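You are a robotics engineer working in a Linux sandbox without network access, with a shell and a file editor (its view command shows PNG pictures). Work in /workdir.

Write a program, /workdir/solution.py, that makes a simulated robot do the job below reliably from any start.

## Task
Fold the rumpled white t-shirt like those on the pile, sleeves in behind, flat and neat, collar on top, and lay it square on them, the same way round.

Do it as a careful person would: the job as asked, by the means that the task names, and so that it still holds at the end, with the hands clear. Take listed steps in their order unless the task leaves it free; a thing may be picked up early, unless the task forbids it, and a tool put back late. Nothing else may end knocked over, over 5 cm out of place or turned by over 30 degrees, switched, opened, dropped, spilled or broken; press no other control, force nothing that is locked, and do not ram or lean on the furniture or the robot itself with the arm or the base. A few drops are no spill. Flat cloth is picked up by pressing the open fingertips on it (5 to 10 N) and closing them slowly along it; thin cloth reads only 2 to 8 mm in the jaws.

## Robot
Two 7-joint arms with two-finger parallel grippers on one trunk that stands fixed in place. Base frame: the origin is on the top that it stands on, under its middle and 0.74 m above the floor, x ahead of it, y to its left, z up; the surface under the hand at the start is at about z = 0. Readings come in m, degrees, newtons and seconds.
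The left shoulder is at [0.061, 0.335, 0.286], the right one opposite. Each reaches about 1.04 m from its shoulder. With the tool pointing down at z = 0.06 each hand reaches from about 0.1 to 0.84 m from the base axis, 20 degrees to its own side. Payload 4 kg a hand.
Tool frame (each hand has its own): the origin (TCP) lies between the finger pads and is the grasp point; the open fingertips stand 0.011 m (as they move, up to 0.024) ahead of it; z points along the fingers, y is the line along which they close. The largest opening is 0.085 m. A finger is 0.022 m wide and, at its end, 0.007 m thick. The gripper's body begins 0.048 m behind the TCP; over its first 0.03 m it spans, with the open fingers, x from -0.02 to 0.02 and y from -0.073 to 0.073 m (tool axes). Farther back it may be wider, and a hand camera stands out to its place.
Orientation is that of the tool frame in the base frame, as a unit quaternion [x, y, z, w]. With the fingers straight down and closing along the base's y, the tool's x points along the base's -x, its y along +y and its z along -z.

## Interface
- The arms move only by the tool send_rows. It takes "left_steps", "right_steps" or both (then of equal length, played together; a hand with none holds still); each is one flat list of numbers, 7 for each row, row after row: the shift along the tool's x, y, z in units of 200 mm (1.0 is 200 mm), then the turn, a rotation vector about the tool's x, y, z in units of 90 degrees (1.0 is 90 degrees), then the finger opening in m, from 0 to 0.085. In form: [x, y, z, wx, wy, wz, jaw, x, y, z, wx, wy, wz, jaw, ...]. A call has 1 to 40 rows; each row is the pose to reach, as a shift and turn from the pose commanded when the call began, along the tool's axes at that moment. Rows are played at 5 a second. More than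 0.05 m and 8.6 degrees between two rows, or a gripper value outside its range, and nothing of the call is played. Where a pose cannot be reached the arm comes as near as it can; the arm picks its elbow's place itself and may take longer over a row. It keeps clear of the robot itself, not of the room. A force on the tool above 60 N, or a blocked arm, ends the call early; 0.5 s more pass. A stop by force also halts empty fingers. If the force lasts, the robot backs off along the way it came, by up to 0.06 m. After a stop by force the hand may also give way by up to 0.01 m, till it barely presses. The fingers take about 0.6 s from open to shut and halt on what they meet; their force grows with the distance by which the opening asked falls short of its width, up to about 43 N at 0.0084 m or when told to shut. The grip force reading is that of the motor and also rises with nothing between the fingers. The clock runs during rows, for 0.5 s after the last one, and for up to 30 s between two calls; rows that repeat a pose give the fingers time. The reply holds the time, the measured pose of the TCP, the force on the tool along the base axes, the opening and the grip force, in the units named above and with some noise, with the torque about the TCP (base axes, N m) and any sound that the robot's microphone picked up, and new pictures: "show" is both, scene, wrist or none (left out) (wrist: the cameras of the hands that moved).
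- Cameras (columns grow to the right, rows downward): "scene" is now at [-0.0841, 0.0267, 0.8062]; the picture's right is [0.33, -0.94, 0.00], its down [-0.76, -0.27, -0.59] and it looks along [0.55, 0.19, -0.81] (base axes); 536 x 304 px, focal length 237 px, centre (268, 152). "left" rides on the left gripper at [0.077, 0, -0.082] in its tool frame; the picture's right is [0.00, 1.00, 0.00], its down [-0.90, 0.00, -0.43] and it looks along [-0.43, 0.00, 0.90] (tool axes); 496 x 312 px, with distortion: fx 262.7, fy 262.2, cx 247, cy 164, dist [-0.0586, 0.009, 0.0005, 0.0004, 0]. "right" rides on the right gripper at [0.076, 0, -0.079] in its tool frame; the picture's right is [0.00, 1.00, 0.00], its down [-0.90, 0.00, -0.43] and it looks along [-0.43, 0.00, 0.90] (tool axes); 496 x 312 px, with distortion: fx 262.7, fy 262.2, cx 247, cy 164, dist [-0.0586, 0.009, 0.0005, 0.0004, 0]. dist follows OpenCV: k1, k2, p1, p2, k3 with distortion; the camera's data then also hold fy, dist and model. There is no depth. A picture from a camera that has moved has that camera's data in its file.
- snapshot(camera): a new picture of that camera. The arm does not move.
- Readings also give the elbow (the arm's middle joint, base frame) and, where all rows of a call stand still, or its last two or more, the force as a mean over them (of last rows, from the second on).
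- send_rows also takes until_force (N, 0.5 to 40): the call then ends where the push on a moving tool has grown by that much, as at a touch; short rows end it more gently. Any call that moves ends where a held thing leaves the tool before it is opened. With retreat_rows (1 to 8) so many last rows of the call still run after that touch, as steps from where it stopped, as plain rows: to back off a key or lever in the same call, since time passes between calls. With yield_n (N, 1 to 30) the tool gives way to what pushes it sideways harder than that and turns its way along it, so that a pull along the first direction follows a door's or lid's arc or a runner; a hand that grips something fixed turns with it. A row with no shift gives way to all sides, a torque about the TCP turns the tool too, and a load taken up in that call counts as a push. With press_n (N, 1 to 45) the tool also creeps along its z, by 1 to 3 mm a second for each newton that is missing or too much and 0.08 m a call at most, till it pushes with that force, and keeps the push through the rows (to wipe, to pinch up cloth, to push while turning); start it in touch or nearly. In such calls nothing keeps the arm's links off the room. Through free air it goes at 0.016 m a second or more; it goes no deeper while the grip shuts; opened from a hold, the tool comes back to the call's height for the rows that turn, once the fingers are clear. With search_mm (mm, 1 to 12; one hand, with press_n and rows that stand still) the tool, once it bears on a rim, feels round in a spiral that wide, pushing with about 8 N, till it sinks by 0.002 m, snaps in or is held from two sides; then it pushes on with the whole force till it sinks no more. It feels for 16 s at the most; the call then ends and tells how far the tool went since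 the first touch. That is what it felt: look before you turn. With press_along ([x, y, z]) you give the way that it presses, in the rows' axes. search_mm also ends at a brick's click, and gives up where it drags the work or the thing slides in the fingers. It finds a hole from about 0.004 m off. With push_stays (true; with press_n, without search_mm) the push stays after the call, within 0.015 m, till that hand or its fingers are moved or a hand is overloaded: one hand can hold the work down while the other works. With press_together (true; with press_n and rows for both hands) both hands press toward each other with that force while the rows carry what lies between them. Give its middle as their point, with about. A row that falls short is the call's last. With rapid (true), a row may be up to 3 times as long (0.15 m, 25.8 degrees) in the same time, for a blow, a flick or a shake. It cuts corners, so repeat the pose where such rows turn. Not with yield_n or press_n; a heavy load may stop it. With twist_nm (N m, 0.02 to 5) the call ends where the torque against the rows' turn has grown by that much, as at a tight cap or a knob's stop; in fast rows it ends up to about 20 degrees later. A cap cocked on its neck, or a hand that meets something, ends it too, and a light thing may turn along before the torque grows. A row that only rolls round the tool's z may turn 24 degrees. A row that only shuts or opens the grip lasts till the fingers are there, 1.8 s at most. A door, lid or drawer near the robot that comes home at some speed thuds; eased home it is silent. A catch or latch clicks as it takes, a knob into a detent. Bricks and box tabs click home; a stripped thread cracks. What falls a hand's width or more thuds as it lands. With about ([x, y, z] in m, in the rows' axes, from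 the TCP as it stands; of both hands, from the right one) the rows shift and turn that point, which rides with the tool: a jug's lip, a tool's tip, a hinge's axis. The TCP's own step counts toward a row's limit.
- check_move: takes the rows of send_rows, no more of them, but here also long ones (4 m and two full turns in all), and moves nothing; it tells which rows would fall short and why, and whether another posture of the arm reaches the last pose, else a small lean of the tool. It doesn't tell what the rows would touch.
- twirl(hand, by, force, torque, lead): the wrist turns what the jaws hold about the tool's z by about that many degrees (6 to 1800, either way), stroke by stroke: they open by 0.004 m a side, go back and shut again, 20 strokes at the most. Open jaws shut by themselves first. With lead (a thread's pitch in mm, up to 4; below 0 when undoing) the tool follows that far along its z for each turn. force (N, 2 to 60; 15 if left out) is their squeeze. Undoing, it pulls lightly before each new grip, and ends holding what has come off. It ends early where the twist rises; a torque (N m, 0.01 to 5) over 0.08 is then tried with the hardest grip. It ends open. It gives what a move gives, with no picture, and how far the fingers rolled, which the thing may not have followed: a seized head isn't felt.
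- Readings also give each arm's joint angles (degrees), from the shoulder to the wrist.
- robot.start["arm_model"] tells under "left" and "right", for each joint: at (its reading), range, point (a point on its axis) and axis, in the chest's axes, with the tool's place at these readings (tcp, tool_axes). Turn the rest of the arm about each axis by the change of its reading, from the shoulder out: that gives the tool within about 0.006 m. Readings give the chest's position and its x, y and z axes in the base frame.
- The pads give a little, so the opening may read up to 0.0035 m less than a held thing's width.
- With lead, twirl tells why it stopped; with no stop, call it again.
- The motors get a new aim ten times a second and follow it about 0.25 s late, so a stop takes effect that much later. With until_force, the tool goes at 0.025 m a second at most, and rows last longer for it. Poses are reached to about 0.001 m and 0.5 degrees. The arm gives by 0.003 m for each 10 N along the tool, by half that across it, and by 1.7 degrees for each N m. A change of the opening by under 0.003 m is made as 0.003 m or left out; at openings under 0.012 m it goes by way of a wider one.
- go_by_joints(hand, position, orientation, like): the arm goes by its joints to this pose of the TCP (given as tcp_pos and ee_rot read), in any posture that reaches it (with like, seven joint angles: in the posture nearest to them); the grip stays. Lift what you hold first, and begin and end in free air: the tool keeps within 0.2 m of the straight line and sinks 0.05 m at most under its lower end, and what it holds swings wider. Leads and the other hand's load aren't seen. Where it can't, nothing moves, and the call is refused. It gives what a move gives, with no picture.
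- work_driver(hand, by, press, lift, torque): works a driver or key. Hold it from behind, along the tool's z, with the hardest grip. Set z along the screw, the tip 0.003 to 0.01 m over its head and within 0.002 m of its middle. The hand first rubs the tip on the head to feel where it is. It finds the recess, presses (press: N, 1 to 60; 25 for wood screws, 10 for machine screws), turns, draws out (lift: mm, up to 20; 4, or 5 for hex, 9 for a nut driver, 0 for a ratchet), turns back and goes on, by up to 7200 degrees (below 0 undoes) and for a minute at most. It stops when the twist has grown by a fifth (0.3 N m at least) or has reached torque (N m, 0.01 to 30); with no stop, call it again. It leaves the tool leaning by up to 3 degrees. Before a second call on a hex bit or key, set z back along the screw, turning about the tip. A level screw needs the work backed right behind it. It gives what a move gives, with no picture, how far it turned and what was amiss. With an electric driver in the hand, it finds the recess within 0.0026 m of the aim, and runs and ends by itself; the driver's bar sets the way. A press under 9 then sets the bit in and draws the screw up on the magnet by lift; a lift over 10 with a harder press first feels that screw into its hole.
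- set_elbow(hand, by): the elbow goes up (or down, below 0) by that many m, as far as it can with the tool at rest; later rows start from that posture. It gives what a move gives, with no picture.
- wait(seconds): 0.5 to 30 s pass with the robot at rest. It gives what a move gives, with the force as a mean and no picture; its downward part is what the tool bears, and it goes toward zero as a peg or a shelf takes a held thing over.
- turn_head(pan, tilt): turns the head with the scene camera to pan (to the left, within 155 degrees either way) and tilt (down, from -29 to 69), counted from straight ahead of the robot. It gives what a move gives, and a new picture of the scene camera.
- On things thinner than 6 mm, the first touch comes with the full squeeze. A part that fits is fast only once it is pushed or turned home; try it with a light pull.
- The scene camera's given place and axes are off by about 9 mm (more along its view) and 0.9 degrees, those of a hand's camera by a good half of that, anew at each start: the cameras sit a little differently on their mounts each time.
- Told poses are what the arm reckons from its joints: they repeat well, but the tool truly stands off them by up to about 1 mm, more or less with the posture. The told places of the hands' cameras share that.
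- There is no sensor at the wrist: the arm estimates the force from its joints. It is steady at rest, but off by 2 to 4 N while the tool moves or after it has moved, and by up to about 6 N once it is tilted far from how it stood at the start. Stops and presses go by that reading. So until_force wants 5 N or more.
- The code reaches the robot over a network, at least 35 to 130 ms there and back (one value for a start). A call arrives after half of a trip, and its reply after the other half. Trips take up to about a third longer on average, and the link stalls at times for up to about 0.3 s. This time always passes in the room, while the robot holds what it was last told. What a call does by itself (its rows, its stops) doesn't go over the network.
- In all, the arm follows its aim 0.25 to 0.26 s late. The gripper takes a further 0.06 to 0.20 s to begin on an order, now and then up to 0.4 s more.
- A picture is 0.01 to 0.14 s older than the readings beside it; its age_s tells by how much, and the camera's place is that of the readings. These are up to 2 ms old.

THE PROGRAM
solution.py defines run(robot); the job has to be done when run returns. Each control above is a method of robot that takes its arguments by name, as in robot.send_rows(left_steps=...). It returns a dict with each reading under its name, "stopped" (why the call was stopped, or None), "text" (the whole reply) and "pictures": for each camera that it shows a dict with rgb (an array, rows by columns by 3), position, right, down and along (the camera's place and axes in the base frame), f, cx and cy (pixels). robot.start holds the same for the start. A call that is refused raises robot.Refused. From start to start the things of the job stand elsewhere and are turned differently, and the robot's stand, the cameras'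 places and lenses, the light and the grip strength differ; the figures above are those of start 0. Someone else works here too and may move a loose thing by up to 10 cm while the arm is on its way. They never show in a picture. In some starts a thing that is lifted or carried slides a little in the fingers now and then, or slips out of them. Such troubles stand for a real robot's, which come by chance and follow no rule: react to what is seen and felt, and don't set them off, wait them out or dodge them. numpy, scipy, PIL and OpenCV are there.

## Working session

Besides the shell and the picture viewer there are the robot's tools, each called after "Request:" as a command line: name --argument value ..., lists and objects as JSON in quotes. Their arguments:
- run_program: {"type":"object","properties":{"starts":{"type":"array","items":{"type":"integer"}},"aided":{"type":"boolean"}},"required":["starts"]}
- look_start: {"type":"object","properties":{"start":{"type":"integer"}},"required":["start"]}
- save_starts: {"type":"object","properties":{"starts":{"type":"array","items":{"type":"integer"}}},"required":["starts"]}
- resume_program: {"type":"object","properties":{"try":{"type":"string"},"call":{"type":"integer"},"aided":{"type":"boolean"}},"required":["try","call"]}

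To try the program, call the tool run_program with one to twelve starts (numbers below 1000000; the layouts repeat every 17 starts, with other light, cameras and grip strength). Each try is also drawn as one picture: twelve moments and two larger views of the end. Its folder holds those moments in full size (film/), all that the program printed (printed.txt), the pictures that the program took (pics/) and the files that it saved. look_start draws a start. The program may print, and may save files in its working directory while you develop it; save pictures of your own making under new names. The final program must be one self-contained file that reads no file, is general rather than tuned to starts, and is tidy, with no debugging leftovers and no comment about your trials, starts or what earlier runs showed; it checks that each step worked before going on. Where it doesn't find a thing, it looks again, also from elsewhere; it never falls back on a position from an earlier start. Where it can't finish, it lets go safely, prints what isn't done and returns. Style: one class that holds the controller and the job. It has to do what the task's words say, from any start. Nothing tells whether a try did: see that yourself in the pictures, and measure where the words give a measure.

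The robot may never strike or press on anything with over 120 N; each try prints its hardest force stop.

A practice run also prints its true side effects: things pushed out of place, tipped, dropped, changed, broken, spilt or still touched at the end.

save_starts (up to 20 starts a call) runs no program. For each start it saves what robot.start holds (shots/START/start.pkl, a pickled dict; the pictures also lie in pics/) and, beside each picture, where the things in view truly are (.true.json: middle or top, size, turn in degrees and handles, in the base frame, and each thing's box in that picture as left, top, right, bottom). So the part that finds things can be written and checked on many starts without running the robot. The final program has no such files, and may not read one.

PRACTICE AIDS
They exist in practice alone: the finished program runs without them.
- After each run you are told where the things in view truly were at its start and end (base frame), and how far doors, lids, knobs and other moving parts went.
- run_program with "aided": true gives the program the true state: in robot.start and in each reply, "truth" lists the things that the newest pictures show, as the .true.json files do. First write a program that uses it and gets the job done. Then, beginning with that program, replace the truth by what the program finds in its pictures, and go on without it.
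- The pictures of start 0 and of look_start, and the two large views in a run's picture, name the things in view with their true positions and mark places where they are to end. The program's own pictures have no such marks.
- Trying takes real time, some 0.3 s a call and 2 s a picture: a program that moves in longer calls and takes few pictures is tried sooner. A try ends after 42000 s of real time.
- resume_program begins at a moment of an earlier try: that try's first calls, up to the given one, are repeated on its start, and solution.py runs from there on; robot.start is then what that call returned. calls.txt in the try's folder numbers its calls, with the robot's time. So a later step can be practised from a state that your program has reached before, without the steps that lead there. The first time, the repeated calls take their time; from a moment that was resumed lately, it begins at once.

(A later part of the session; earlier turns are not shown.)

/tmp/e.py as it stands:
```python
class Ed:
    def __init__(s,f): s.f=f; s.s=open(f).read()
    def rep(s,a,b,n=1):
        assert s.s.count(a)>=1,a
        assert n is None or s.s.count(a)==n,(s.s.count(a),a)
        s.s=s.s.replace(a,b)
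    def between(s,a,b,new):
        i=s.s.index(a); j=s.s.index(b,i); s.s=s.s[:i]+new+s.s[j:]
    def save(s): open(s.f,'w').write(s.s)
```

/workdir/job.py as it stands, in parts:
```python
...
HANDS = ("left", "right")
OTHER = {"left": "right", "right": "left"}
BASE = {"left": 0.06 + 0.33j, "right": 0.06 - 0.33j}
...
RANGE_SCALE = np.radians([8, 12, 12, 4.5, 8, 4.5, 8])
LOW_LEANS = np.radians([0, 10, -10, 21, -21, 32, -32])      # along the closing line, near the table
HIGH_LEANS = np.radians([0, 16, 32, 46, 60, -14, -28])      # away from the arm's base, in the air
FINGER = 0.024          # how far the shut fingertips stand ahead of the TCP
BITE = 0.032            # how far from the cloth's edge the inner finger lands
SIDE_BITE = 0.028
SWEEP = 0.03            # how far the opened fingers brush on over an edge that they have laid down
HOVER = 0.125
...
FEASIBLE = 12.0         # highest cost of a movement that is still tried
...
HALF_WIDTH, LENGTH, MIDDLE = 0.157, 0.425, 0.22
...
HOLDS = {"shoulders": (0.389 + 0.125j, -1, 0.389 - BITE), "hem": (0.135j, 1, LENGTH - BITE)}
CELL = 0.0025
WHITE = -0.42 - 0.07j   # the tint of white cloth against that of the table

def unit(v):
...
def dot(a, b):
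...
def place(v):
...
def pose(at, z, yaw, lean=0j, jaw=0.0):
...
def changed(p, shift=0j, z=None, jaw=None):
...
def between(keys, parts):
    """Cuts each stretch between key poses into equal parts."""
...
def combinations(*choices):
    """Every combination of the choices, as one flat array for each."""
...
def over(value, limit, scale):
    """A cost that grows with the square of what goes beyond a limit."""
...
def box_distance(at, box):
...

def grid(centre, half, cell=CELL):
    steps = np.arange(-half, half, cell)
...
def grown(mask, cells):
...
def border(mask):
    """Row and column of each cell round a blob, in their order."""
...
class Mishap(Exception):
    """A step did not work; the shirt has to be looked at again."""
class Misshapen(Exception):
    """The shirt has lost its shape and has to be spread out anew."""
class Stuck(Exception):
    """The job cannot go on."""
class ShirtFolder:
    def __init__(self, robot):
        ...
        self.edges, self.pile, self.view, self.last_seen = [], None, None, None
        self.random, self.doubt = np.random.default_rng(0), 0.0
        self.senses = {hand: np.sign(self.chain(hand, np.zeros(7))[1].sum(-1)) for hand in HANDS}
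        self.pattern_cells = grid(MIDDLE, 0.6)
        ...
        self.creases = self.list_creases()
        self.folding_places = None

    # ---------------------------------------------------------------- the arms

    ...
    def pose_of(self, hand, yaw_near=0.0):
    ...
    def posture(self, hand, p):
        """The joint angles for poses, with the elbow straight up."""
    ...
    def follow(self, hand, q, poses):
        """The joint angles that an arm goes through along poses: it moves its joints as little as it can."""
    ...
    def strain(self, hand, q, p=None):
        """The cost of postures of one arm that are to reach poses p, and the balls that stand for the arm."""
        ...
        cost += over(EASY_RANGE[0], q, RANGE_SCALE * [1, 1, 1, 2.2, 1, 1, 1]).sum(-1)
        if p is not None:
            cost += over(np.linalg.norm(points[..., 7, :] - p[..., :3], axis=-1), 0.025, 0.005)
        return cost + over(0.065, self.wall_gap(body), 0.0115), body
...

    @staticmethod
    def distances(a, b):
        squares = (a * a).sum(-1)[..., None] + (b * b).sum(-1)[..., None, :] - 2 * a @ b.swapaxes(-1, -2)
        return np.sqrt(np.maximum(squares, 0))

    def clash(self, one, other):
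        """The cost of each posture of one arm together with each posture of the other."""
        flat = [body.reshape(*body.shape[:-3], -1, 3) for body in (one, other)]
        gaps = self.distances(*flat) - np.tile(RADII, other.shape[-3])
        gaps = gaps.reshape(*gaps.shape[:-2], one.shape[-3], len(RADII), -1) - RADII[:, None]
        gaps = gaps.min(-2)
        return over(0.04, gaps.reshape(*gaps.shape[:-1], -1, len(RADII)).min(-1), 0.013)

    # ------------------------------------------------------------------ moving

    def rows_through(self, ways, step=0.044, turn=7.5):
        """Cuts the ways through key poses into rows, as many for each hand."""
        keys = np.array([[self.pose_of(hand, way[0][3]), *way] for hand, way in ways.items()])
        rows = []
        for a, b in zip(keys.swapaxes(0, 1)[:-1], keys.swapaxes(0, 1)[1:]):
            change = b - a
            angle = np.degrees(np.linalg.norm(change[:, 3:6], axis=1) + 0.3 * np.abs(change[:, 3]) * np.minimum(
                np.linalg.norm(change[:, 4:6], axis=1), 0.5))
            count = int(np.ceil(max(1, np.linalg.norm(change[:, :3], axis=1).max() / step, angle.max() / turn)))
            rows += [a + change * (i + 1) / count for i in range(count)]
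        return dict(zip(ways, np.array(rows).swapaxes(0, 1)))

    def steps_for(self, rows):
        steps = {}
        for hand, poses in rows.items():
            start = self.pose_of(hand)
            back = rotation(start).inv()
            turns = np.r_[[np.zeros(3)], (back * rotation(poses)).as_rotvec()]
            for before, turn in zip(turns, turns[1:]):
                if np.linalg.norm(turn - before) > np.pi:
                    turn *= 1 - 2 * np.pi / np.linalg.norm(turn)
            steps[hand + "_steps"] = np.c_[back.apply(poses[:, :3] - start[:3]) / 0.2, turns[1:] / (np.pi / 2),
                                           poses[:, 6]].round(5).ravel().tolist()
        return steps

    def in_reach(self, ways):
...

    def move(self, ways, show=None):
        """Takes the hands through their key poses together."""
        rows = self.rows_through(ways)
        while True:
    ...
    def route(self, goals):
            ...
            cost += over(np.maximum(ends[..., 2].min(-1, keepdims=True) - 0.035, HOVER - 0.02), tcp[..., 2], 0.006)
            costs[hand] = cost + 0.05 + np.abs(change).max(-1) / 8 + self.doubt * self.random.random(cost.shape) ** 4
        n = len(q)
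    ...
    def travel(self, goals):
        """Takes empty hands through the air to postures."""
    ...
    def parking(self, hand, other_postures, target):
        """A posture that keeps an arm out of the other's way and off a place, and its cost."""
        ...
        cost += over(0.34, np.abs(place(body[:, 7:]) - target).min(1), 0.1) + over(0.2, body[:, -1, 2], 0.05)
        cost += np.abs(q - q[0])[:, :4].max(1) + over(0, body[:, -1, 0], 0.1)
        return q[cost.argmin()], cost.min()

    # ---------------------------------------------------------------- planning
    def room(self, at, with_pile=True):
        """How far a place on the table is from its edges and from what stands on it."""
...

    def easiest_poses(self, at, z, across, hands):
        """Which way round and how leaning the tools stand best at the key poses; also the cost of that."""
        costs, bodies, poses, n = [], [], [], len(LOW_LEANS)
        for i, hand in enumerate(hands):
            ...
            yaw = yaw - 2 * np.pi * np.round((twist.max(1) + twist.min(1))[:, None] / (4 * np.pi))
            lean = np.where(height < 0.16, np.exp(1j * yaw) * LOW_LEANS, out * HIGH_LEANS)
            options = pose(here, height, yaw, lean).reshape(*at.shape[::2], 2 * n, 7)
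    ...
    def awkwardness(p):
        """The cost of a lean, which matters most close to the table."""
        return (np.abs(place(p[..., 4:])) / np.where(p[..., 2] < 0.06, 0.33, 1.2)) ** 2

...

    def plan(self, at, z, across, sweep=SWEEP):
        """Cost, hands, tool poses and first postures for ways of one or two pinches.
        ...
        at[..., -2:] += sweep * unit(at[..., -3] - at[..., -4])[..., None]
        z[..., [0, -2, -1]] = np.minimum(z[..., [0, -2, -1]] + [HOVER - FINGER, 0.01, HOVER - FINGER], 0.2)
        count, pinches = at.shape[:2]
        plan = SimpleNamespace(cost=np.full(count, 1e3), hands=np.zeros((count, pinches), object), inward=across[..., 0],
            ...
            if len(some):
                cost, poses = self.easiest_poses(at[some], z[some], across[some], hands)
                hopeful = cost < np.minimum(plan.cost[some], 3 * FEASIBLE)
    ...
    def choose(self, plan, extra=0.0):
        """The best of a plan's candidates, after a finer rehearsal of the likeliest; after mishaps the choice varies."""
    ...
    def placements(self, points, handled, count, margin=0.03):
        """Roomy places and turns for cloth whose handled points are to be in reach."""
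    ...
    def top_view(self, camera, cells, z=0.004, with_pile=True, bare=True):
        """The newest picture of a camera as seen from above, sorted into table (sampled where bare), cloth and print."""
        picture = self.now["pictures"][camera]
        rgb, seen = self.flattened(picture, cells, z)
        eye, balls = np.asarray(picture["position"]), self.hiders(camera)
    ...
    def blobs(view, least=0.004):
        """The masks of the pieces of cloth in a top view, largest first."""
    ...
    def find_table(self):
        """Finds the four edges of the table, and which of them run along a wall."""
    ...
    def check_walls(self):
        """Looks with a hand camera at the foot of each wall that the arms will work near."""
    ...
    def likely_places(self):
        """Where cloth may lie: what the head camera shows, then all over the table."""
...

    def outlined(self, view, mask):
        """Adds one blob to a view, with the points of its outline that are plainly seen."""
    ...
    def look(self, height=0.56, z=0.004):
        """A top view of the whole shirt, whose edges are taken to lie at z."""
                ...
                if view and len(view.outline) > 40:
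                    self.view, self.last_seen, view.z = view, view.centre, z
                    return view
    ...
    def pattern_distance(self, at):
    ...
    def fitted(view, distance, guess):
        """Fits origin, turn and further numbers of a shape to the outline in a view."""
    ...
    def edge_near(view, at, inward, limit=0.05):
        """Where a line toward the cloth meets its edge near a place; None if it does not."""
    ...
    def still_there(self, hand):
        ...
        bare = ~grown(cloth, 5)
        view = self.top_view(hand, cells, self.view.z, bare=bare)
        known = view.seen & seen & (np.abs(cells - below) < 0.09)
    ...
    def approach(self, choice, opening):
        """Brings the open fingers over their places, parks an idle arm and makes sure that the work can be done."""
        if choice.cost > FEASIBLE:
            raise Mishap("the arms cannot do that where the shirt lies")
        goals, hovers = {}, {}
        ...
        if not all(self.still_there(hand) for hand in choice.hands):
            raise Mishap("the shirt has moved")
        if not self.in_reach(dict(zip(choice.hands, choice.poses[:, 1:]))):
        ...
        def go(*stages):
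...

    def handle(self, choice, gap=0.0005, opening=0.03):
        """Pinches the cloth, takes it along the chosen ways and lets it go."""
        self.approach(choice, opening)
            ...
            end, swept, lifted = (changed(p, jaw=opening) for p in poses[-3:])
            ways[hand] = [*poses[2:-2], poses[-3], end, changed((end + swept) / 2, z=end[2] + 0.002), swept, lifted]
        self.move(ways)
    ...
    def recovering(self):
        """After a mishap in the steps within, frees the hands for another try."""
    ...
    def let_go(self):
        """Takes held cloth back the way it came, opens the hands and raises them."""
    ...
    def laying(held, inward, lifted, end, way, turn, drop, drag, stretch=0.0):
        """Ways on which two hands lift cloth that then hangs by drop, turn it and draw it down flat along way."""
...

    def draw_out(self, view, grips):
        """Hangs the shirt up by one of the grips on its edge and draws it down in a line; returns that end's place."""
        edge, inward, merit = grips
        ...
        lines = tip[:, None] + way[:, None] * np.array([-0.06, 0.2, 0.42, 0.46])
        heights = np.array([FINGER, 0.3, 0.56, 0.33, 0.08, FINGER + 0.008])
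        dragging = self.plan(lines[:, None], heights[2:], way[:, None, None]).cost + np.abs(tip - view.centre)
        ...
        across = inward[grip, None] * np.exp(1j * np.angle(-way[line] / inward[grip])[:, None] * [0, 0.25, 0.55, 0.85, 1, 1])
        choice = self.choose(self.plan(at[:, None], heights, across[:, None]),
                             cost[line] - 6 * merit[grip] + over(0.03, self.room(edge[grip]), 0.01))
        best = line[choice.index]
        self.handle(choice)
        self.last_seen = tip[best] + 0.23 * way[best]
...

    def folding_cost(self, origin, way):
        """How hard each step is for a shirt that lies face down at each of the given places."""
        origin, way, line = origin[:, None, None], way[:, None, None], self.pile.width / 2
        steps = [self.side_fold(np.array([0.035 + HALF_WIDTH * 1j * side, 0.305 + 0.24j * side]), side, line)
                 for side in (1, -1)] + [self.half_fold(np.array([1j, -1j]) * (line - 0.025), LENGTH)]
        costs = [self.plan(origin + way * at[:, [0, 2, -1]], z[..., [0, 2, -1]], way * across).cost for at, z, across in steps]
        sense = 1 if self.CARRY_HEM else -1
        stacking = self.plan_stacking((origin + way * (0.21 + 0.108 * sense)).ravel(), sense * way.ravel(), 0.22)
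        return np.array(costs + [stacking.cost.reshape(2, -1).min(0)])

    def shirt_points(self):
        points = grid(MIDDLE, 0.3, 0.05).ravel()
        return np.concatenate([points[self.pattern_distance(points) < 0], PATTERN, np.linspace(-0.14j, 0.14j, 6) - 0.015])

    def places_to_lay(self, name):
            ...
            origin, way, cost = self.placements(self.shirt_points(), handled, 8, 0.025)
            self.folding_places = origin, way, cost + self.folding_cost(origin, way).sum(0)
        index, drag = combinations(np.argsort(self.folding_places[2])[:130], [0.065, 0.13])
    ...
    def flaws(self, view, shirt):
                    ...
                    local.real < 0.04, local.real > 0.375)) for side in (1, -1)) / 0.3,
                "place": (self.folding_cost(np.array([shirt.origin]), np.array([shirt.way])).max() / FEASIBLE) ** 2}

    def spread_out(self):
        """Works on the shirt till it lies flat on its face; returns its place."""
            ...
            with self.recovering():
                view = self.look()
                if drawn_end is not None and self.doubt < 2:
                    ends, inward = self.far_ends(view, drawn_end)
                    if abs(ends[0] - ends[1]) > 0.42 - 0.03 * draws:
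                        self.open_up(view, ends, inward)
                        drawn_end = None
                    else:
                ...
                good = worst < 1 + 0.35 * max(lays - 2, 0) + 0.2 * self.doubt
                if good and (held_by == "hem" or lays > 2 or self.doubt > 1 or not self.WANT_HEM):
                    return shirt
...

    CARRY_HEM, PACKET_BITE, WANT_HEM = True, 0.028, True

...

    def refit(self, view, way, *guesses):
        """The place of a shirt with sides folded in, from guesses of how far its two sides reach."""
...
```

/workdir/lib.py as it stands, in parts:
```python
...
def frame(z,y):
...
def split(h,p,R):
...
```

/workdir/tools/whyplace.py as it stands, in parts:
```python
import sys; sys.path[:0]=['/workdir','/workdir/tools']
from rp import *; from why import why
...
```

```bash
cd /workdir && cat > /tmp/ed1.py <<'E'
import sys; sys.path.insert(0,'/workdir/tools')
from e import Ed
e=Ed('/workdir/job.py')
e.rep('''HIGH_LEANS = np.radians([0, 16, 32, 46, 60, -14, -28])      # away from the arm's base, in the air
''','''WIDE_LEANS = np.radians([0, 14, -14, 30, -30, 45, -45])
HIGH_LEANS = np.radians([0, 16, 32, 46, 60, -14, -28])      # away from the arm's base, in the air
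PUSH_LEANS = np.radians([[0, 6, -6, 12, -12, 20, 28], [24, 26, 28, 30, 33, 36, 40]])    # toward the pile: bare, loaded
''')
e.rep("LOW_LEANS = np.radians([0, 10, -10, 21, -21, 32, -32])      # along the closing line, near the table","LOW_LEANS = np.radians([0, 10, -10, 21, -21, 32, -32])      # about the closing line, near the table")
e.rep('''SIDE_BITE = 0.028
''','''SIDE_BITE = PACKET_BITE = 0.028
''')
e.rep('''CELL = 0.0025
''','''RIM = np.array([1 + 1j, 1j, -1 + 1j, -1, -1 - 1j, -1j, 1 - 1j, 1]) / 2
CELL = 0.0025
''')
e.rep('''def grid(centre''','''def rim_of(box):
    """Corners and middles of the sides of a box, in its own frame."""
    return RIM.real * box.length + 1j * RIM.imag * box.width


def grid(centre''')
e.rep('''        self.random, self.doubt = np.random.default_rng(0), 0.0
''','''        self.home, self.loaded, self.camera_shifts = None, False, {}
        self.random, self.doubt = np.random.default_rng(0), 0.0
''')
e.rep('''        self.folding_places = None

    # ---------------------------------------------------------------- the arms''','''        self.folding_places = self.landings = None

    # ---------------------------------------------------------------- the arms''')
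# strain
e.rep('''        if p is not None:
            cost += over(np.linalg.norm(points''','''        camera, floor = body[..., -3, :], 0.0
        if self.pile:
            floor = np.maximum(self.pile.top - np.maximum(box_distance(place(camera), self.pile) - 0.02, 0), 0)
        cost += over(floor + 0.036, camera[..., 2], 0.007) + over(0.1, np.abs(place(points[..., 7, :])), 0.015)
        if p is not None:
            cost += over(np.linalg.norm(points''')
e.rep('''    def move(self, ways, show=None):
        """Takes the hands through their key poses together."""
        rows = self.rows_through(ways)''','''    def move(self, ways, show=None, step=0.044):
        """Takes the hands through their key poses together."""
        rows = self.rows_through(ways, step)''')
e.rep("def rows_through(self, ways, step=0.044, turn=7.5)","def rows_through(self, ways, step, turn=7.5)")
e.rep('''            costs[hand] = cost + 0.05''','''            if self.loaded:
                cost += over(self.pile.top + 0.11, tcp[..., 2], 0.01) * (box_distance(place(tcp), self.pile) < 0.08)
            costs[hand] = cost + 0.05''')
e.rep('''over(0, body[:, -1, 0], 0.1)
        return q[cost.argmin()], cost.min()''','''over(0, body[:, -1, 0], 0.1)
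        cost += self.doubt * self.random.random(len(cost))
        return q[cost.argmin()], cost.min()''')
# planning
e.rep('''    def easiest_poses(self, at, z, across, hands):''','''    def easiest_poses(self, at, z, across, hands, leans):''')
e.rep("[], [], [], len(LOW_LEANS)","[], [], [], len(leans)")
e.rep("lean = np.where(height < 0.16, np.exp(1j * yaw) * LOW_LEANS, out * HIGH_LEANS)","lean = np.where(height < 0.19, 1j * across[:, i, :, None, None] * leans, out * HIGH_LEANS)")
e.rep("np.where(p[..., 2] < 0.06, 0.33, 1.2)) ** 2","np.interp(p[..., 2], [0.05, 0.06, 0.1, 0.12], [0.33, 0.55, 0.55, 1.2])) ** 2")
e.rep("def plan(self, at, z, across, sweep=SWEEP):","def plan(self, at, z, across, sweep=SWEEP, leans=LOW_LEANS, hover=HOVER):")
e.rep("        z[..., [0, -2, -1]] = np.minimum(z[..., [0, -2, -1]] + [HOVER - FINGER, 0.01, HOVER - FINGER], 0.2)\n","        z[..., [0, -2, -1]] = np.maximum(z[..., [0, -2, -1]] + [0, 0.01, 0], [hover, 0, hover])\n")
e.rep("self.easiest_poses(at[some], z[some], across[some], hands)","self.easiest_poses(at[some], z[some], across[some], hands, leans)")
# seeing
e.rep('''    @staticmethod
    def flattened(''','''    def picture(self, camera):
        """The newest picture of a camera, with the camera's place corrected."""
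        picture, (right, down) = self.now["pictures"][camera], self.camera_shifts.get(camera, (0, 0))
        return {**picture, "position": np.dot([1, right, down], [picture[name] for name in ("position", "right", "down")])}

    @staticmethod
    def flattened(''')
e.rep('''        picture = self.now["pictures"][camera]
        rgb, seen''','''        picture = self.picture(camera)
        rgb, seen''')
e.between("    @staticmethod\n    def eye_pose","    def outlined(",'''    @staticmethod
    def eye_pose(camera, height, heading, tilt=0.0):
        """The pose that puts a hand's camera over a place, looking down or tilted along the heading."""
        lean = tilt + np.radians(19)
        return pose(camera + heading * (0.082 * np.sin(lean) - 0.077 * np.cos(lean)),
                    height - 0.082 * np.cos(lean) - 0.077 * np.sin(lean), np.angle(heading), heading * lean, 0.085)

    def viewpoint(self, hand, eye, target):
        """The cost of taking a hand to a pose with the other one out of sight, and the postures for it."""
        q = self.follow(hand, self.posture(hand, eye), np.array([eye, eye]))[-1]
        park, cost = self.parking(OTHER[hand], q[None], target)
        return cost + self.strain(hand, q, eye)[0], {hand: q, OTHER[hand]: park}

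    def shoot_from(self, hand, goals):
        self.travel(goals)
        self.move({hand: [changed(self.pose_of(hand), jaw=0.085)]}, "wrist")

    def watch(self, target, height, hands=HANDS):
        """Brings a hand's camera over a place and takes a picture; returns that hand."""
        options = []
        for hand, farther in product(hands, (0, 0.06, 0.12)):
            out, distance = unit(target - BASE[hand]), abs(target - BASE[hand])
            reach = np.clip(distance, 0.39, 0.66) + farther
            eye = self.eye_pose(BASE[hand] + out * reach, height, out, np.arctan2(distance - reach, height))
            cost, goals = self.viewpoint(hand, eye, target)
            cost += 8 * farther + abs(place(eye) - place(self.pose_of(hand))) + over(abs(distance - 0.48), 0.18, 0.1)
            options.append((cost + self.random.normal(0, self.doubt), hand, goals))
        _, hand, goals = min(options, key=lambda option: option[0])
        self.shoot_from(hand, goals)
        return hand

    def calibrate(self, hand, target):
        """Finds how far a hand's camera is off, from two pictures taken at one spot near a target, half a turn apart."""
        spots = target + grid(0, 0.36, 0.09).ravel()
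        out = unit(spots - BASE[hand])
        off = (target - spots) / out
        eyes = self.eye_pose(spots[:, None], 0.46, out[:, None] * np.array([1j, -1j]))
        cost = self.strain(hand, self.posture(hand, eyes), eyes)[0].sum(1) + (off.real / 0.2) ** 2 + (off.imag / 0.1) ** 2
        best = np.argmin(cost + over(0.38, np.abs(spots - BASE[hand]), 0.05))
        cells, details = grid(spots[best], 0.4), []
        for eye in eyes[best]:
            self.shoot_from(hand, self.viewpoint(hand, eye, spots[best])[1])
            view = self.top_view(hand, cells, with_pile=False)
            shade = np.log(view.rgb[..., 2] + 4)
            detail = np.clip(cv2.GaussianBlur(shade, (0, 0), 1) - cv2.GaussianBlur(shade, (0, 0), 4), -0.1, 0.1)
            details.append((detail, grown(view.visible, -8) & (self.room(cells, False) > -0.02)))
        (first, seen), (last, also_seen) = details
        shared = (grown(seen, -14) & also_seen)[14:-14, 14:-14].astype("f4")
        scores = cv2.matchTemplate(first, last[14:-14, 14:-14], cv2.TM_CCORR_NORMED, mask=shared)
        shift = complex(*np.subtract(np.unravel_index(scores.argmax(), scores.shape), 14)) * CELL / 2
        if scores.max() > 0.5 and abs(shift) < 0.017:
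            self.camera_shifts[hand] = [dot(shift, place(np.asarray(self.picture(hand)[axis]))) for axis in ("right", "down")]

    def calibrate_cameras(self):
        for hand in HANDS:
            if hand not in self.camera_shifts:
                with self.recovering():
                    self.calibrate(hand, self.last_seen)

    @staticmethod
    def box_round(view, mask, way=None):
        """The rectangle round a blob; its length runs the nearest to a given way."""
        points = view.cells[border(mask)]
        _, size, angle = cv2.minAreaRect(np.c_[points.real, points.imag].astype("f4"))
        along = np.exp(1j * np.radians(angle + (90 if size[1] > size[0] else 0)))
        along *= 1j ** np.round(np.angle((way or along) / along) / (np.pi / 2))
        slants = np.angle(((np.roll(points, 24) - points) / along) ** 4) / 4
        along *= np.exp(1j * np.append(slants[np.abs(slants) < 0.17], 0).mean())
        local = view.cells[mask] / along
        ends = [np.percentile(part, [0.5, 99.5]) for part in (local.real, local.imag)]
        length, width = (np.ptp(end) + 2 * CELL for end in ends)
        return SimpleNamespace(centre=along * complex(ends[0].mean(), ends[1].mean()), way=along,
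                               length=length, width=width, fill=mask.sum() * CELL ** 2 / (size[0] * size[1]))

    def find_pile(self):
        """Finds the pile's outline, height and collar side; its way points to the collar."""
        for spot in self.likely_places():
            with self.recovering():
                hand = self.watch(spot, 0.5)
                view = self.top_view(hand, grid(spot, 0.5), 0.03)
                boxes = [self.box_round(view, mask) for mask in self.blobs(view, 0.012)]
                for box in sorted(boxes, key=lambda b: -b.fill):
                    if box.fill > 0.8 and self.measure_pile(box.centre):
                        return
        raise Stuck("the pile of folded shirts was not found")

    def measure_pile(self, centre):
        """Measures what may be the pile, from above and from aside; returns whether it is."""
        hand = self.watch(centre, 0.42)
        box, above = self.pile_in_view(hand, centre, 0.04), self.picture(hand)
        if box:
            aside = centre + 1j * unit(centre - BASE[hand]) * np.array([0.13, -0.13])
            self.watch(aside[np.abs(aside - 0.4).argmin()], 0.42, [hand])
            cells = grid(box.centre, 0.15)
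            top = self.height_from(above, self.picture(hand), cells, box_distance(cells, box) < -0.025)
            box = top and self.pile_in_view(self.watch(box.centre, 0.42, [hand]), box.centre, top)
            self.pile = box or self.pile
        return bool(box)

    def box_in_view(self, hand, centre, z, way=None):
        """The rectangle round the cloth near a place, pile and all; None if there is none."""
        view = self.top_view(hand, grid(centre, 0.35), z, with_pile=False)
        mask = min(self.blobs(view, 0.012), key=lambda m: abs(view.cells[m].mean() - centre), default=None)
        if mask is None or abs(view.cells[mask].mean() - centre) > 0.15:
            return None
        self.view, view.z, view.with_pile = self.outlined(view, mask), z, False
        return self.box_round(view, mask, way)

    def pile_in_view(self, hand, centre, top):
        box = self.box_in_view(hand, centre, top - 0.005)
        if not box or box.fill < 0.88 or not 0.14 < box.width < box.length < 0.35:
            return None
        ink = self.view.ink & grown(self.view.mask, -4)
        if ink.any() and dot(self.view.cells[ink].mean() - box.centre, box.way) > 0:
            box.way = -box.way
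        box.top = top
        return box

    def pile_has_moved(self):
        """Measures the pile's place again."""
        pile = self.pile
        centre, way = pile.centre, pile.way
        for _ in range(2):
            last = pile.centre
            box = self.box_in_view(self.watch(last, 0.42), last, pile.top + (0.01 if self.loaded else -0.005), pile.way)
            if box and max(abs(box.length - pile.length), abs(box.width - pile.width)) < 0.02 + 0.04 * self.loaded:
                pile.centre, pile.way = box.centre, box.way
            if abs(pile.centre - last) < 0.03:
                break
        moved = abs(pile.centre - centre) + 0.15 * abs(pile.way - way) > 0.015
        if moved:
            self.folding_places = self.landings = None
        return moved

    def height_from(self, one, other, cells, mask):
        """The height at which two pictures of a level surface agree best; None if they agree at none."""
        heights, scores = np.arange(0.005, 0.15, 0.002), []
        for z in heights:
            a, b = (self.flattened(picture, cells, z)[0] for picture in (one, other))
            a, b = ((cv2.GaussianBlur(im, (0, 0), 1) / (cv2.GaussianBlur(im, (0, 0), 6) + 1))[mask] for im in (a, b))
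            scores.append(np.corrcoef(a.ravel(), b.ravel())[0, 1])
        return heights[np.argmax(scores)] if max(scores) > max(0.6, np.median(scores) + 0.2) else None

''')
e.rep("self.view, self.last_seen, view.z = view, view.centre, z","self.view, self.last_seen, view.z, view.with_pile = view, view.centre, z, True")
e.rep("view = self.top_view(hand, cells, self.view.z, bare=bare)","view = self.top_view(hand, cells, self.view.z, self.view.with_pile, bare)")
e.rep('''raise Mishap("the shirt has moved")''','''raise Mishap("the cloth has moved")''')
e.rep('''raise Mishap("the arms cannot do that where the shirt lies")''','''raise Mishap("the arms cannot do that there")''')
e.rep('''    def handle(self, choice, gap=0.0005, opening=0.03):
        """Pinches the cloth, takes it along the chosen ways and lets it go."""''','''    def handle(self, choice, gap=0.0005, opening=0.03, gently=False):
        """Pinches the cloth, takes it along the chosen ways and lets it go, brushing over its edge unless gently."""''')
e.rep('''            ways[hand] = [*poses[2:-2], poses[-3], end, changed((end + swept) / 2, z=end[2] + 0.002), swept, lifted]''',
'''            release = [changed(end, jaw=0.017), swept] if gently else [end, changed((end + swept) / 2, z=end[2] + 0.002)]
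            ways[hand] = [*poses[2:-2], poses[-3], *release, swept, lifted]''')
# spreading
e.rep('''    def draw_out(self, view, grips):
        """Hangs the shirt up by one of the grips on its edge and draws it down in a line; returns that end's place."""''','''    def draw_out(self, view, grips, level=0.0):
        """Hangs the shirt up by one of the grips, which lie on that level, and draws it down in a line; returns its end."""''')
e.rep("heights = np.array([FINGER, 0.3, 0.56,","heights = np.array([FINGER + level, 0.3, 0.56,")
e.rep('''self.plan(at[:, None], heights, across[:, None]),
                             cost[line] - 6 * merit[grip] + over(0.03, self.room(edge[grip]), 0.01))
        best = line[choice.index]
        self.handle(choice)''','''self.plan(at[:, None], heights, across[:, None], hover=HOVER + level),
                             cost[line] - 6 * merit[grip] + over(0.03, self.room(edge[grip], not level), 0.01))
        best = line[choice.index]
        self.handle(choice, level + 0.0005)''')
e.between("    def folding_cost(","    def shirt_points",'''    def folding_cost(self, origin, way):
        """How hard the hardest fold is for a shirt face down at each of the places, and how hard all that is left."""
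        line = self.pile.width / 2
        steps = [self.side_fold(np.array([0.035 + HALF_WIDTH * 1j * side, 0.305 + 0.24j * side]), side, line) for side in (1, -1)]
        steps += [self.half_fold(start + np.array([1j, -1j]) * (line - 0.025), end) for start, end in ((0, LENGTH), (LENGTH, 0))]
        here, turn = origin[:, None, None], way[:, None, None]
        costs = np.array([self.plan(here + turn * at[:, [0, 2, -1]], z[..., [0, 2, -1]], turn * across, 0.02).cost
                          for at, z, across in steps])
        hardest = np.maximum(costs[:2].max(0), costs[2:].min(0))
        ends = costs[2:] + [self.finishing_cost(origin, way, sense) for sense in (1, -1)]
        return hardest, costs[:2].sum(0) + ends.min(0) + over(hardest, 0.6 * FEASIBLE, 1.2)

''')
e.rep("cost + self.folding_cost(origin, way).sum(0)","cost + self.folding_cost(origin, way)[1]")
e.rep("np.array([shirt.way])).max() / FEASIBLE) ** 2}","np.array([shirt.way]))[0][0] / FEASIBLE) ** 2}")
e.rep('''                view = self.look()
                if drawn_end is not None''','''                view = self.look()
                if self.home and box_distance(view.outline[:, None] - np.linspace(0, self.home.centre - self.pile.centre, 6),
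                                              self.pile).min() > 0.02:
                    self.return_pile()
                    continue
                if drawn_end is not None''')
e.rep(" or self.doubt > 1 or not self.WANT_HEM)"," or self.doubt > 1)")
e.between("    CARRY_HEM, PACKET_BITE","    @staticmethod\n    def sticking_out",'''    SENSE_BIAS = 0

    @staticmethod
    def side_fold(edges, side, line):
        """Ways on the shirt that turn points of one side over the line at that distance from its middle."""
        sleeve = edges.real[:, None] > 0.2
        line = line + 0.012 * sleeve        # the yoke folds in a wide bend, so the sleeve is taken less far
        radius = np.maximum(side * edges.imag[:, None] - SIDE_BITE - line, 0.01)
        angles = np.radians([0, 45, 90, 135, 180])
        across = line + radius * np.cos(angles) - 0.012 * angles / np.pi
        z = FINGER + (0.75 * radius + 0.008) * np.sin(angles) + 0.013 * angles / np.pi
        return edges.real[:, None] + 0.013 * sleeve * angles / np.pi + 1j * side * across, z, -1j * side

    @staticmethod
    def half_fold(edges, other_end):
        """Ways on the shirt that take one end over to the other, so that the collar ends beyond the hem."""
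        sense = np.sign(other_end - edges.real.mean())
        held = edges + sense * BITE
        angles = np.radians([0, 45, 90, 135, 180])
        radius = (other_end - 0.028 - sense * BITE - held.real)[:, None] / 2
        z = FINGER + 0.75 * np.abs(radius) * np.sin(angles) + 0.018 * angles / np.pi
        return held[:, None] + radius * (1 - np.cos(angles)), z, sense

    def plan_fold(self, shirt, at, z, inward, sweep):
        """The best way to follow ways on the shirt, pinching square to the edge or askew."""
        twists = np.array(list(product((0, 0.35, -0.35), repeat=len(at))))[..., None]
        plan = self.plan(shirt.origin + shirt.way * at, z, shirt.way * inward * np.exp(1j * twists), sweep)
        return self.choose(plan, 4 * np.abs(twists).sum((1, 2)))

''')
i=e.s.index("    def refit(")
e.s=e.s[:i]+'''    def refit(self, view, shirt, folded):
        """The place of a shirt and how far its sides reach, after the named side, if any, has been folded in."""
        def distance(at, reach):
            one, other = (reach if side == folded else shirt.reach[side] for side in (1, -1))
            return np.max([self.pattern_distance(at), at.imag - one, -at.imag - other], axis=0)

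        fits = []
        for reach in (self.pile.width / 2, HALF_WIDTH + 0.05):
            origin = view.centre - shirt.way * self.pattern_cells[distance(self.pattern_cells, reach) < 0].mean()
            fits.append(self.fitted(view, distance, [origin.real, origin.imag, np.angle(shirt.way), reach]))
        fit = min(fits, key=lambda one: one.miss - 0.03 * one.match)
        if fit.match < 0.78:
            raise Misshapen("the shirt lost its shape")
        fit.reach = {side: fit.rest[0] if side == folded else shirt.reach[side] for side in (1, -1)}
        return fit

    def fold_sides(self, shirt):
        """Folds one side and then the other onto the back, till nothing sticks out."""
        half, folds, view, side = self.pile.width / 2 - 0.002, 0, self.view, 0
        shirt.reach = {1: 1.0, -1: 1.0}
        for _ in range(10):
            with self.recovering():
                if view is None:
                    view = self.look()
                    shirt = self.refit(view, shirt, side)
                seen, view = view, None
                for side in (1, -1):
                    other = shirt.reach[-side]
                    line = np.clip(2 * half - other, half - 0.008, half + 0.008) if other < half + 0.025 else half
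                    edges = self.sticking_out(seen, shirt, side, line if folds < 2 else max(line, half) + 0.006)
                    if len(edges):
                        break
                else:
                    return shirt
                if folds == 5:
                    break
                for some in (edges, edges[-1:]):
                    choice = self.plan_fold(shirt, *self.side_fold(some, side, line), 0.02)
                    if choice.cost <= FEASIBLE and self.doubt < 2:
                        break
                self.handle(choice, gently=True)
                folds += 1
        raise Misshapen("the sides do not stay folded")

    def finishing_cost(self, origin, way, sense):
        """How hard stacking is after shirts at these places are folded toward the collar (sense 1) or the hem (-1)."""
        centres, costs = (part[:15] for part in self.places_for_pile())
        costs = costs - costs[0] + self.blocking(origin + way * (LENGTH / 2 + 0.108 * sense), way, centres)
        return np.minimum(costs.min(1) + over(np.abs(np.angle(-self.pile.way / way)), 1.3, 0.55), 6) - sense * self.SENSE_BIAS

    def fold_in_half(self, shirt):
        """Folds the strip in half; returns the way to the packet's open end and whether the collar is on top."""
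        view, strip_area, done = self.view, self.view.mask.sum(), None
        for _ in range(5):
            with self.recovering():
                if view is None:
                    view = self.look()
                    if done and view.mask.sum() < 0.7 * strip_area:
                        return done
                    shirt = self.refit(view, shirt, 0)
                seen, view, options = view, None, []
                local = (seen.cells[seen.mask] - shirt.origin) / shirt.way
                ends = np.percentile(local.real, [0.5, 99.8])
                for sense, (end, other_end) in ((1, ends), (-1, ends[::-1])):
                    sides = np.percentile(local.imag[np.abs(local.real - end) < 0.06], [2, 98]) + [0.021, -0.021]
                    edges = [self.edge_near(seen, shirt.origin + shirt.way * (end + 1j * across), sense * shirt.way)
                             for across in sides]
                    if None not in edges:
                        ways = self.half_fold((np.array(edges) - shirt.origin) / shirt.way, other_end)
                        choice = self.plan_fold(shirt, *ways, SWEEP)
                        options.append((choice.total + self.finishing_cost(np.array([shirt.origin]), np.array([shirt.way]),
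                                                                           sense)[0], sense, choice))
                if not options:
                    break
                _, sense, choice = min(options)
                done = sense * shirt.way, sense < 0
                self.handle(choice, 0.0015)
                self.last_seen = shirt.origin + shirt.way * (MIDDLE + sense * 0.1)
                return done
        raise Misshapen("the shirt could not be folded in half")

    # ---------------------------------------------------------------- stacking

    def plan_sliding(self, starts, ends, way, loaded):
        """Plans to push the pile in straight lines with the sides of the open fingers."""
        quarter = np.round(np.angle((ends - starts) / way) / (np.pi / 2))
        inward = way * 1j ** quarter
        depth, breadth = np.where(quarter % 2, [[self.pile.width], [self.pile.length]], [[self.pile.length], [self.pile.width]]) / 2
        slant = np.clip(np.angle((ends - starts) / inward), -0.52, 0.52)
        ahead = inward * np.exp(1j * slant)
        touch = starts + inward * (-depth - 0.013 + 1j * np.clip(-depth * np.tan(slant), 0.06 - breadth, breadth - 0.06))
        at = np.stack([touch - 0.028 * inward, touch, touch + ahead * dot(ends - starts, ahead)], 1)
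        plan = self.plan(at[:, None], 0.019, -1j * inward[:, None, None], -0.02, PUSH_LEANS[int(loaded)], 0.17)
        plan.cost = plan.cost - loaded * self.awkwardness(pose(0j, 0, 0, PUSH_LEANS[1, 0]))
        return plan

    def slide_pile(self, goal, way):
        """Pushes the pile straight toward a place with its sides along a way, and looks where it has come to."""
        self.pile_has_moved()
        pile = self.pile
        way = pile.way * np.exp(1j * np.clip(np.angle(way / pile.way), -0.15, 0.15))
        choice = self.choose(self.plan_sliding(np.array([pile.centre]), np.array([goal]), way, self.loaded))
        self.approach(choice, 0.085)
        hand, (_, behind, touch, end, back, lifted) = choice.hands[0], (changed(p, jaw=0.085) for p in choice.poses[0])
        self.move({hand: [behind]})
        self.home = self.home or SimpleNamespace(**vars(pile))
        try:
            self.move({hand: [touch, end, end]}, step=0.02)
        finally:
            pile.centre += place(self.pose_of(hand) - touch)
            self.folding_places = self.landings = None
        self.move({hand: [back, lifted]})
        self.doubt = 0.0
        self.pile_has_moved()

    def return_pile(self):
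        """Slides the pile back to where it stood."""
        for _ in range(6):
            if self.home and abs(self.pile.centre - self.home.centre) > 0.022:
                with self.recovering():
                    self.slide_pile(self.home.centre, self.home.way)
        if self.home and abs(self.pile.centre - self.home.centre) > 0.04:
            raise Stuck("the pile could not be put back in its place")
        self.home = None

    def places_for_pile(self):
        """The pile's place and those that one push takes it to, by how well both hands can lay the shirt on it there."""
        if self.landings is None:
            pile = self.pile
            slant, quarter, length = combinations(np.radians([-28, -14, 0, 14, 28]), np.arange(4), np.arange(0.07, 0.5, 0.04))
            centres = pile.centre + np.r_[0, length * pile.way * 1j ** quarter * np.exp(1j * slant)]
            passed = np.linspace(pile.centre, centres, 6)[1:, :, None] + pile.way * rim_of(pile)
            cost = np.r_[0, 2 + 4 * length + 2 * slant ** 2 + over(0.03, self.room(passed, False).min((0, 2)), 0.008)[1:]]
            at = centres[:, None, None] + pile.way * (np.array([[0.065j], [-0.065j]]) + [0.13, -0.108])
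            cost += self.plan(at, pile.top + np.array([0.25, 0.04]), pile.way, 0.012, WIDE_LEANS, 0.18).cost
            some = 1 + np.flatnonzero(cost[1:] < 3 * FEASIBLE)
            here = np.full(len(some), pile.centre)
            pushes = [self.plan_sliding(here, centres[some], pile.way, False), self.plan_sliding(centres[some], here, pile.way, True)]
            cost[some] += sum(0.5 * plan.cost + over(plan.cost, 0.7 * FEASIBLE, 1) for plan in pushes)
            self.landings = centres[cost.argsort()], np.sort(cost)
        return self.landings

    def blocking(self, centre, way, goals):
        """The cost of folded shirts at these places being in the way of the pile, for each of its goals."""
        rims = centre[:, None] + way[:, None] * rim_of(self.pile)
        gaps = box_distance(rims[..., None, None] - np.linspace(0, goals - self.pile.centre, 6), self.pile)
        return over(0.045, gaps.min((1, 2)), 0.009) * (np.abs(goals - self.pile.centre) > 0.04)

    def packet(self, way, collar_up):
        """Looks at the folded shirt: its way points to its open end, its front to where the collar faces when it hangs."""
        view = self.look(0.42, 0.018)
        box = self.box_round(view, view.mask, way)
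        if box.fill < 0.8 or abs(box.length - self.pile.length) > 0.04 or abs(box.width - self.pile.width) > 0.035:
            raise Misshapen("the folded shirt is out of shape")
        box.front, box.level = box.way if collar_up else -box.way, 0.0
        return box

    def plan_carrying(self, packet, centre, way, level):
        """Plans to lift the folded shirt by the corners of its fold and draw it down, collar on top, at each place."""
        held = packet.centre + packet.way * (PACKET_BITE - packet.length / 2 + np.array([1j, -1j]) * (packet.width / 2 - 0.03))
        drop, way = packet.length - PACKET_BITE, np.broadcast_to(way, len(centre))
        at, z, across = self.laying(held, np.full(2, packet.way), np.full(len(centre), held.mean() + 0.7 * drop * packet.way),
                                    centre - way * (packet.length / 2 - 0.01), -way, way / packet.front, drop, 0.035, 0.004)
        z = z + [packet.level, self.pile.top - 0.015, self.pile.top - 0.015, level + 0.005, level + 0.008, level + 0.008]
        return self.plan(at, z, across, 0.012, WIDE_LEANS, 0.18)

    def carry(self, packet, choice):
        self.handle(choice, packet.level + 0.004, PACKET_BITE + 0.008, gently=True)

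    def put_aside(self, packet):
        """Lays the folded shirt where it is easier to take to the pile from; returns the way to its open end."""
        centre, way, cost = self.placements(rim_of(packet), np.array([0.13, -0.1]), 3, 0.03)
        centres, costs = (part[:15] for part in self.places_for_pile())
        cost += (costs + self.blocking(centre, way, centres)).min(1) + over(np.abs(np.angle(way / self.pile.way)), 0.8, 0.4)
        choice = self.choose(self.plan_carrying(packet, centre, way, 0.0), cost + 2 * np.abs(centre - packet.centre))
        self.carry(packet, choice)
        self.last_seen = centre[choice.index]
        return way[choice.index]

    def stack(self, way, collar_up):
        """Takes the folded shirt to the pile, which is first slid within reach of both hands if need be."""
        self.pile_has_moved()
        slides = asides = 0
        for _ in range(9):
            with self.recovering():
                packet = self.packet(way, collar_up)
                centres, costs = self.places_for_pile()
                stays = np.abs(centres - self.pile.centre) < 0.04
                costs = costs / 2 + self.blocking(np.array([packet.centre]), np.array([packet.way]), centres)[0] + 3 * slides * ~stays
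                best = np.argsort(costs - 1e3 * stays)[:25]
                centres = np.where(stays, self.pile.centre, centres)[best]
                choice = self.choose(self.plan_carrying(packet, centres, self.pile.way, self.pile.top), costs[best])
                if choice.total > (1.3 + asides) * FEASIBLE or choice.cost > FEASIBLE:
                    way, collar_up, asides = self.put_aside(packet), True, asides + 1
                elif choice.index:
                    self.slide_pile(centres[choice.index], self.pile.way)
                    slides += 1
                else:
                    self.carry(packet, choice)
                    self.loaded = True
                    return packet
        raise Misshapen("the folded shirt could not be taken to the pile")

    def overhang(self):
        """How far the shirt sticks out over the pile's two ends and its two sides."""
        pile = self.pile
        if not self.box_in_view(self.watch(pile.centre, 0.42), pile.centre, pile.top + 0.012, pile.way):
            raise Misshapen("the shirt is not seen on the pile")
        local = (self.view.cells[self.view.mask] - pile.centre) / pile.way
        ends = np.array([np.percentile(part, [0.3, 99.7]) for part in (local.real, local.imag)])
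        return ends * [-1, 1] + CELL - np.array([[pile.length], [pile.width]]) / 2

    def square_up(self, packet):
        """Lays the shirt on the pile anew till it sticks out nowhere."""
        pile = self.pile
        for tries in range(4):
            with self.recovering():
                beyond = self.overhang()
                if beyond.max() < 0.012 + 0.001 * tries:
                    return
                if beyond.max() > 0.06 or beyond.min(1).max() > 0.012 or tries == 3:
                    break
                slack = np.array([pile.length - packet.length, pile.width - packet.width]) / 2
                off = np.where(beyond.max(1) > 0.004, (beyond.max(1) + slack) * np.sign(beyond[:, 1] - beyond[:, 0]), 0)
                packet.centre, packet.way, packet.front, packet.level = pile.centre + pile.way * complex(*off), pile.way, pile.way, pile.top
                self.carry(packet, self.choose(self.plan_carrying(packet, np.array([pile.centre]), pile.way, pile.top)))
        raise Misshapen("the shirt does not lie square on the pile")

    def take_off(self):
        """Draws the shirt off the pile and onto the table."""
        self.return_pile()
        for _ in range(4):
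            with self.recovering():
                self.pile_has_moved()
                inward = self.pile.way * np.array([1, 1j, -1, -1j])
                self.draw_out(self.view, (self.pile.centre - 0.07 * inward, inward, np.zeros(4)), self.pile.top + 0.003)
                self.loaded = False
                return
        raise Stuck("the shirt lies on the pile, but not neatly")

    def survey(self):
        """Finds the table, the pile and the shirt, and makes sure of the cameras."""
        self.find_table()
        with self.recovering():
            self.check_walls()
        self.find_pile()
        for _ in range(3):
            with self.recovering():
                self.look()
                self.calibrate_cameras()
                self.measure_pile(self.pile.centre)
                return

    def run(self):
        try:
            self.survey()
            for _ in range(3):
                try:
                    if self.loaded:
                        self.take_off()
                    self.square_up(self.stack(*self.fold_in_half(self.fold_sides(self.spread_out()))))
                    self.return_pile()
                    return
                except Misshapen as fault:
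                    print("starting over:", fault)
            self.return_pile()
            raise Stuck("the shirt could not be folded neatly")
        except (Stuck, Mishap) as problem:
            self.let_go()
            print("not done:", problem)


def run(robot):
    ShirtFolder(robot).run()
'''
e.save()
E
python3 /tmp/ed1.py && python3 -c "import job" && wc -l job.py
python3 - <<'E'
import re,glob,pickle,json,numpy as np
L=pickle.load(open('/workdir/tools/layouts.pkl','rb'))
for d in sorted(glob.glob('/workdir/runs/01[0-7]_*')):
    try: log=open(d+'/log.txt').read()
    except: continue
    k=int(d.split('start')[1])%17; E=re.findall(r'^edges (.*)',log,re.M); P=re.findall(r'^pile \((\S+),(\S+)\) (\S+)',log,re.M)
    if E and P: print(k,d[-11:],E[-1],P[-1])
E
```

```text
1580 job.py
0 /010_start0 [(46, 1.012, False), (136, 0.269, False), (-135, 0.747, True), (-44, 0.535, True)] ('0.498', '0.673', '-44')
1 /010_start1 [(46, 0.697, False), (136, 0.263, False), (-135, 1.022, True), (-44, 0.547, True)] ('0.321', '0.426', '-40')
10 010_start10 [(45, 0.377, False), (135, 1.062, True), (-135, 0.443, True), (-45, 0.712, False)] ('0.491', '-0.253', '-137')
12 010_start12 [(44, 0.378, False), (134, 0.842, True), (-136, 0.438, True), (-45, 0.899, False)] ('0.652', '-0.338', '-127')
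16 010_start16 [(44, 0.374, False), (134, 1.067, True), (-136, 0.448, True), (-46, 0.698, False)] ('0.526', '-0.249', '-127')
2 /010_start2 [(45, 0.972, False), (135, 0.277, False), (-135, 0.807, True), (-45, 0.529, True)] ('0.465', '0.608', '-42')
3 /010_start3 [(2, 0.742, True), (92, 0.398, False), (-179, 0.062, False), (-88, 0.707, False)] ('0.235', '0.229', '0')
4 /010_start4 [(45, 0.37, False), (135, 1.018, True), (-135, 0.422, True), (-45, 0.695, False)] ('0.471', '-0.275', '-130')
5 /010_start5 [(44, 0.386, False), (134, 0.828, True), (-136, 0.418, True), (-45, 0.905, False)] ('0.662', '-0.369', '-141')
7 /010_start7 [(44, 1.047, False), (134, 0.375, False), (-136, 0.703, True), (-46, 0.438, True)] ('0.467', '0.741', '-45')
8 /010_start8 [(46, 0.37, False), (136, 0.958, True), (-135, 0.438, True), (-44, 0.797, False)] ('0.586', '-0.273', '-139')
9 /010_start9 [(44, 0.99, False), (134, 0.268, False), (-136, 0.737, True), (-45, 0.524, True)] ('0.579', '0.557', '-40')
0 011_start17 [(46, 1.018, False), (136, 0.273, False), (-135, 0.752, True), (-44, 0.54, True)] ('0.498', '0.671', '-43')
3 011_start20 [(90, 1.018, True), (180, 0.688, False), (-90, 0.732, False), (0, 0.734, True)] ('0.242', '0.229', '0')
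4 011_start21 [(47, 0.348, False), (137, 1.057, True), (-133, 0.438, True), (-43, 0.689, False)] ('0.463', '-0.278', '-132')
6 011_start23 [(45, 0.951, False), (135, 0.372, False), (-135, 0.802, True), (-45, 0.438, True)] ('0.459', '0.646', '-45')
7 011_start24 [(45, 1.049, False), (135, 0.372, False), (-135, 0.693, True), (-45, 0.432, True)] ('0.462', '0.744', '-45')
8 011_start25 [(47, 0.352, False), (137, 0.982, True), (-133, 0.443, True), (-43, 0.806, False)] ('0.580', '-0.277', '-139')
10 011_start27 [(46, 0.363, False), (136, 1.047, True), (-135, 0.438, True), (-44, 0.698, False)] ('0.482', '-0.255', '-137')
11 011_start28 [(44, 0.954, False), (134, 0.268, False), (-136, 0.797, True), (-45, 0.543, True)] ('0.596', '0.510', '-45')
13 011_start30 [(45, 1.012, False), (135, 0.326, False), (-135, 0.762, True), (-45, 0.486, True)] ('0.484', '0.686', '-44')
14 011_start31 [(46, 0.951, False), (136, 0.307, False), (-135, 0.772, True), (-44, 0.491, True)] ('0.556', '0.585', '-48')
15 011_start32 [(44, 1.018, False), (134, 0.334, False), (-136, 0.742, True), (-46, 0.486, True)] ('0.444', '0.681', '-39')
0 014_start34 [(43, 1.008, False), (133, 0.299, False), (-137, 0.74, True), (-47, 0.535, True)] ('0.509', '0.671', '-44')
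1 014_start35 [(45, 0.701, False), (135, 0.275, False), (-135, 1.06, True), (-45, 0.541, True)] ('0.327', '0.426', '-41')
2 014_start36 [(45, 0.965, False), (135, 0.27, False), (-135, 0.78, True), (-45, 0.525, True)] ('0.482', '0.611', '-43')
3 014_start37 [(0, 0.765, True), (90, 0.402, False), (180, 0.065, False), (-90, 1.2, True)] ('0.246', '0.234', '0')
4 014_start38 [(45, 0.375, False), (135, 1.055, True), (-135, 0.44, True), (-45, 0.69, False)] ('0.459', '-0.285', '-131')
5 014_start39 [(47, 0.365, False), (137, 0.845, True), (-133, 0.43, True), (-43, 0.885, False)] ('0.656', '-0.363', '-141')
8 014_start42 [(45, 0.37, False), (135, 0.975, True), (-135, 0.445, True), (-45, 0.796, False)] ('0.580', '-0.277', '-139')
9 014_start43 [(45, 1.045, False), (135, 0.275, False), (-135, 0.765, True), (-45, 0.533, True)] ('0.590', '0.559', '-39')
11 014_start45 [(45, 0.945, False), (135, 0.27, False), (-135, 0.8, True), (-45, 0.535, True)] ('0.590', '0.504', '-45')
12 014_start46 [(46, 0.35, False), (136, 0.845, True), (-134, 0.435, True), (-44, 0.904, False)] ('0.644', '-0.347', '-127')
13 014_start47 [(45, 1.01, False), (135, 0.319, False), (-135, 0.75, True), (-45, 0.49, True)] ('0.489', '0.686', '-45')
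15 014_start49 [(45, 1.005, False), (135, 0.32, False), (-135, 0.76, True), (-45, 0.495, True)] ('0.440', '0.677', '-37')
3 17_start207 [(1, 0.746, True), (91, 0.397, False), (-179, 0.055, False), (-89, 1.2, True)] ('0.237', '0.240', '0')
0 017_start51 [(45, 1.025, False), (135, 0.268, False), (-135, 0.755, True), (-45, 0.523, True)] ('0.503', '0.672', '-45')
1 017_start52 [(45, 0.695, False), (135, 0.27, False), (-135, 1.045, True), (-45, 0.535, True)] ('0.322', '0.421', '-40')
2 017_start53 [(44, 0.985, False), (134, 0.283, False), (-136, 0.82, True), (-46, 0.537, True)] ('0.476', '0.604', '-43')
4 017_start55 [(46, 0.374, False), (136, 1.03, True), (-134, 0.425, True), (-44, 0.7, False)] ('0.476', '-0.283', '-131')
5 017_start56 [(45, 0.373, False), (135, 0.83, True), (-135, 0.438, True), (-45, 0.898, False)] ('0.655', '-0.370', '-141')
6 017_start57 [(45, 0.944, False), (135, 0.37, False), (-135, 0.795, True), (-45, 0.435, True)] ('0.451', '0.643', '-45')
7 017_start58 [(45, 1.033, False), (135, 0.361, False), (-135, 0.71, True), (-45, 0.419, True)] ('0.461', '0.728', '-44')
8 017_start59 [(44, 0.384, False), (134, 0.92, True), (-136, 0.43, True), (-46, 0.793, False)] ('0.580', '-0.274', '-139')
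9 017_start60 [(45, 1.009, False), (135, 0.27, False), (-135, 0.75, True), (-45, 0.526, True)] ('0.594', '0.559', '-40')
10 017_start61 [(46, 0.363, False), (136, 1.08, True), (-134, 0.445, True), (-44, 0.698, False)] ('0.491', '-0.253', '-138')
13 017_start64 [(45, 1.02, False), (135, 0.325, False), (-135, 0.76, True), (-45, 0.5, True)] ('0.491', '0.692', '-45')
```

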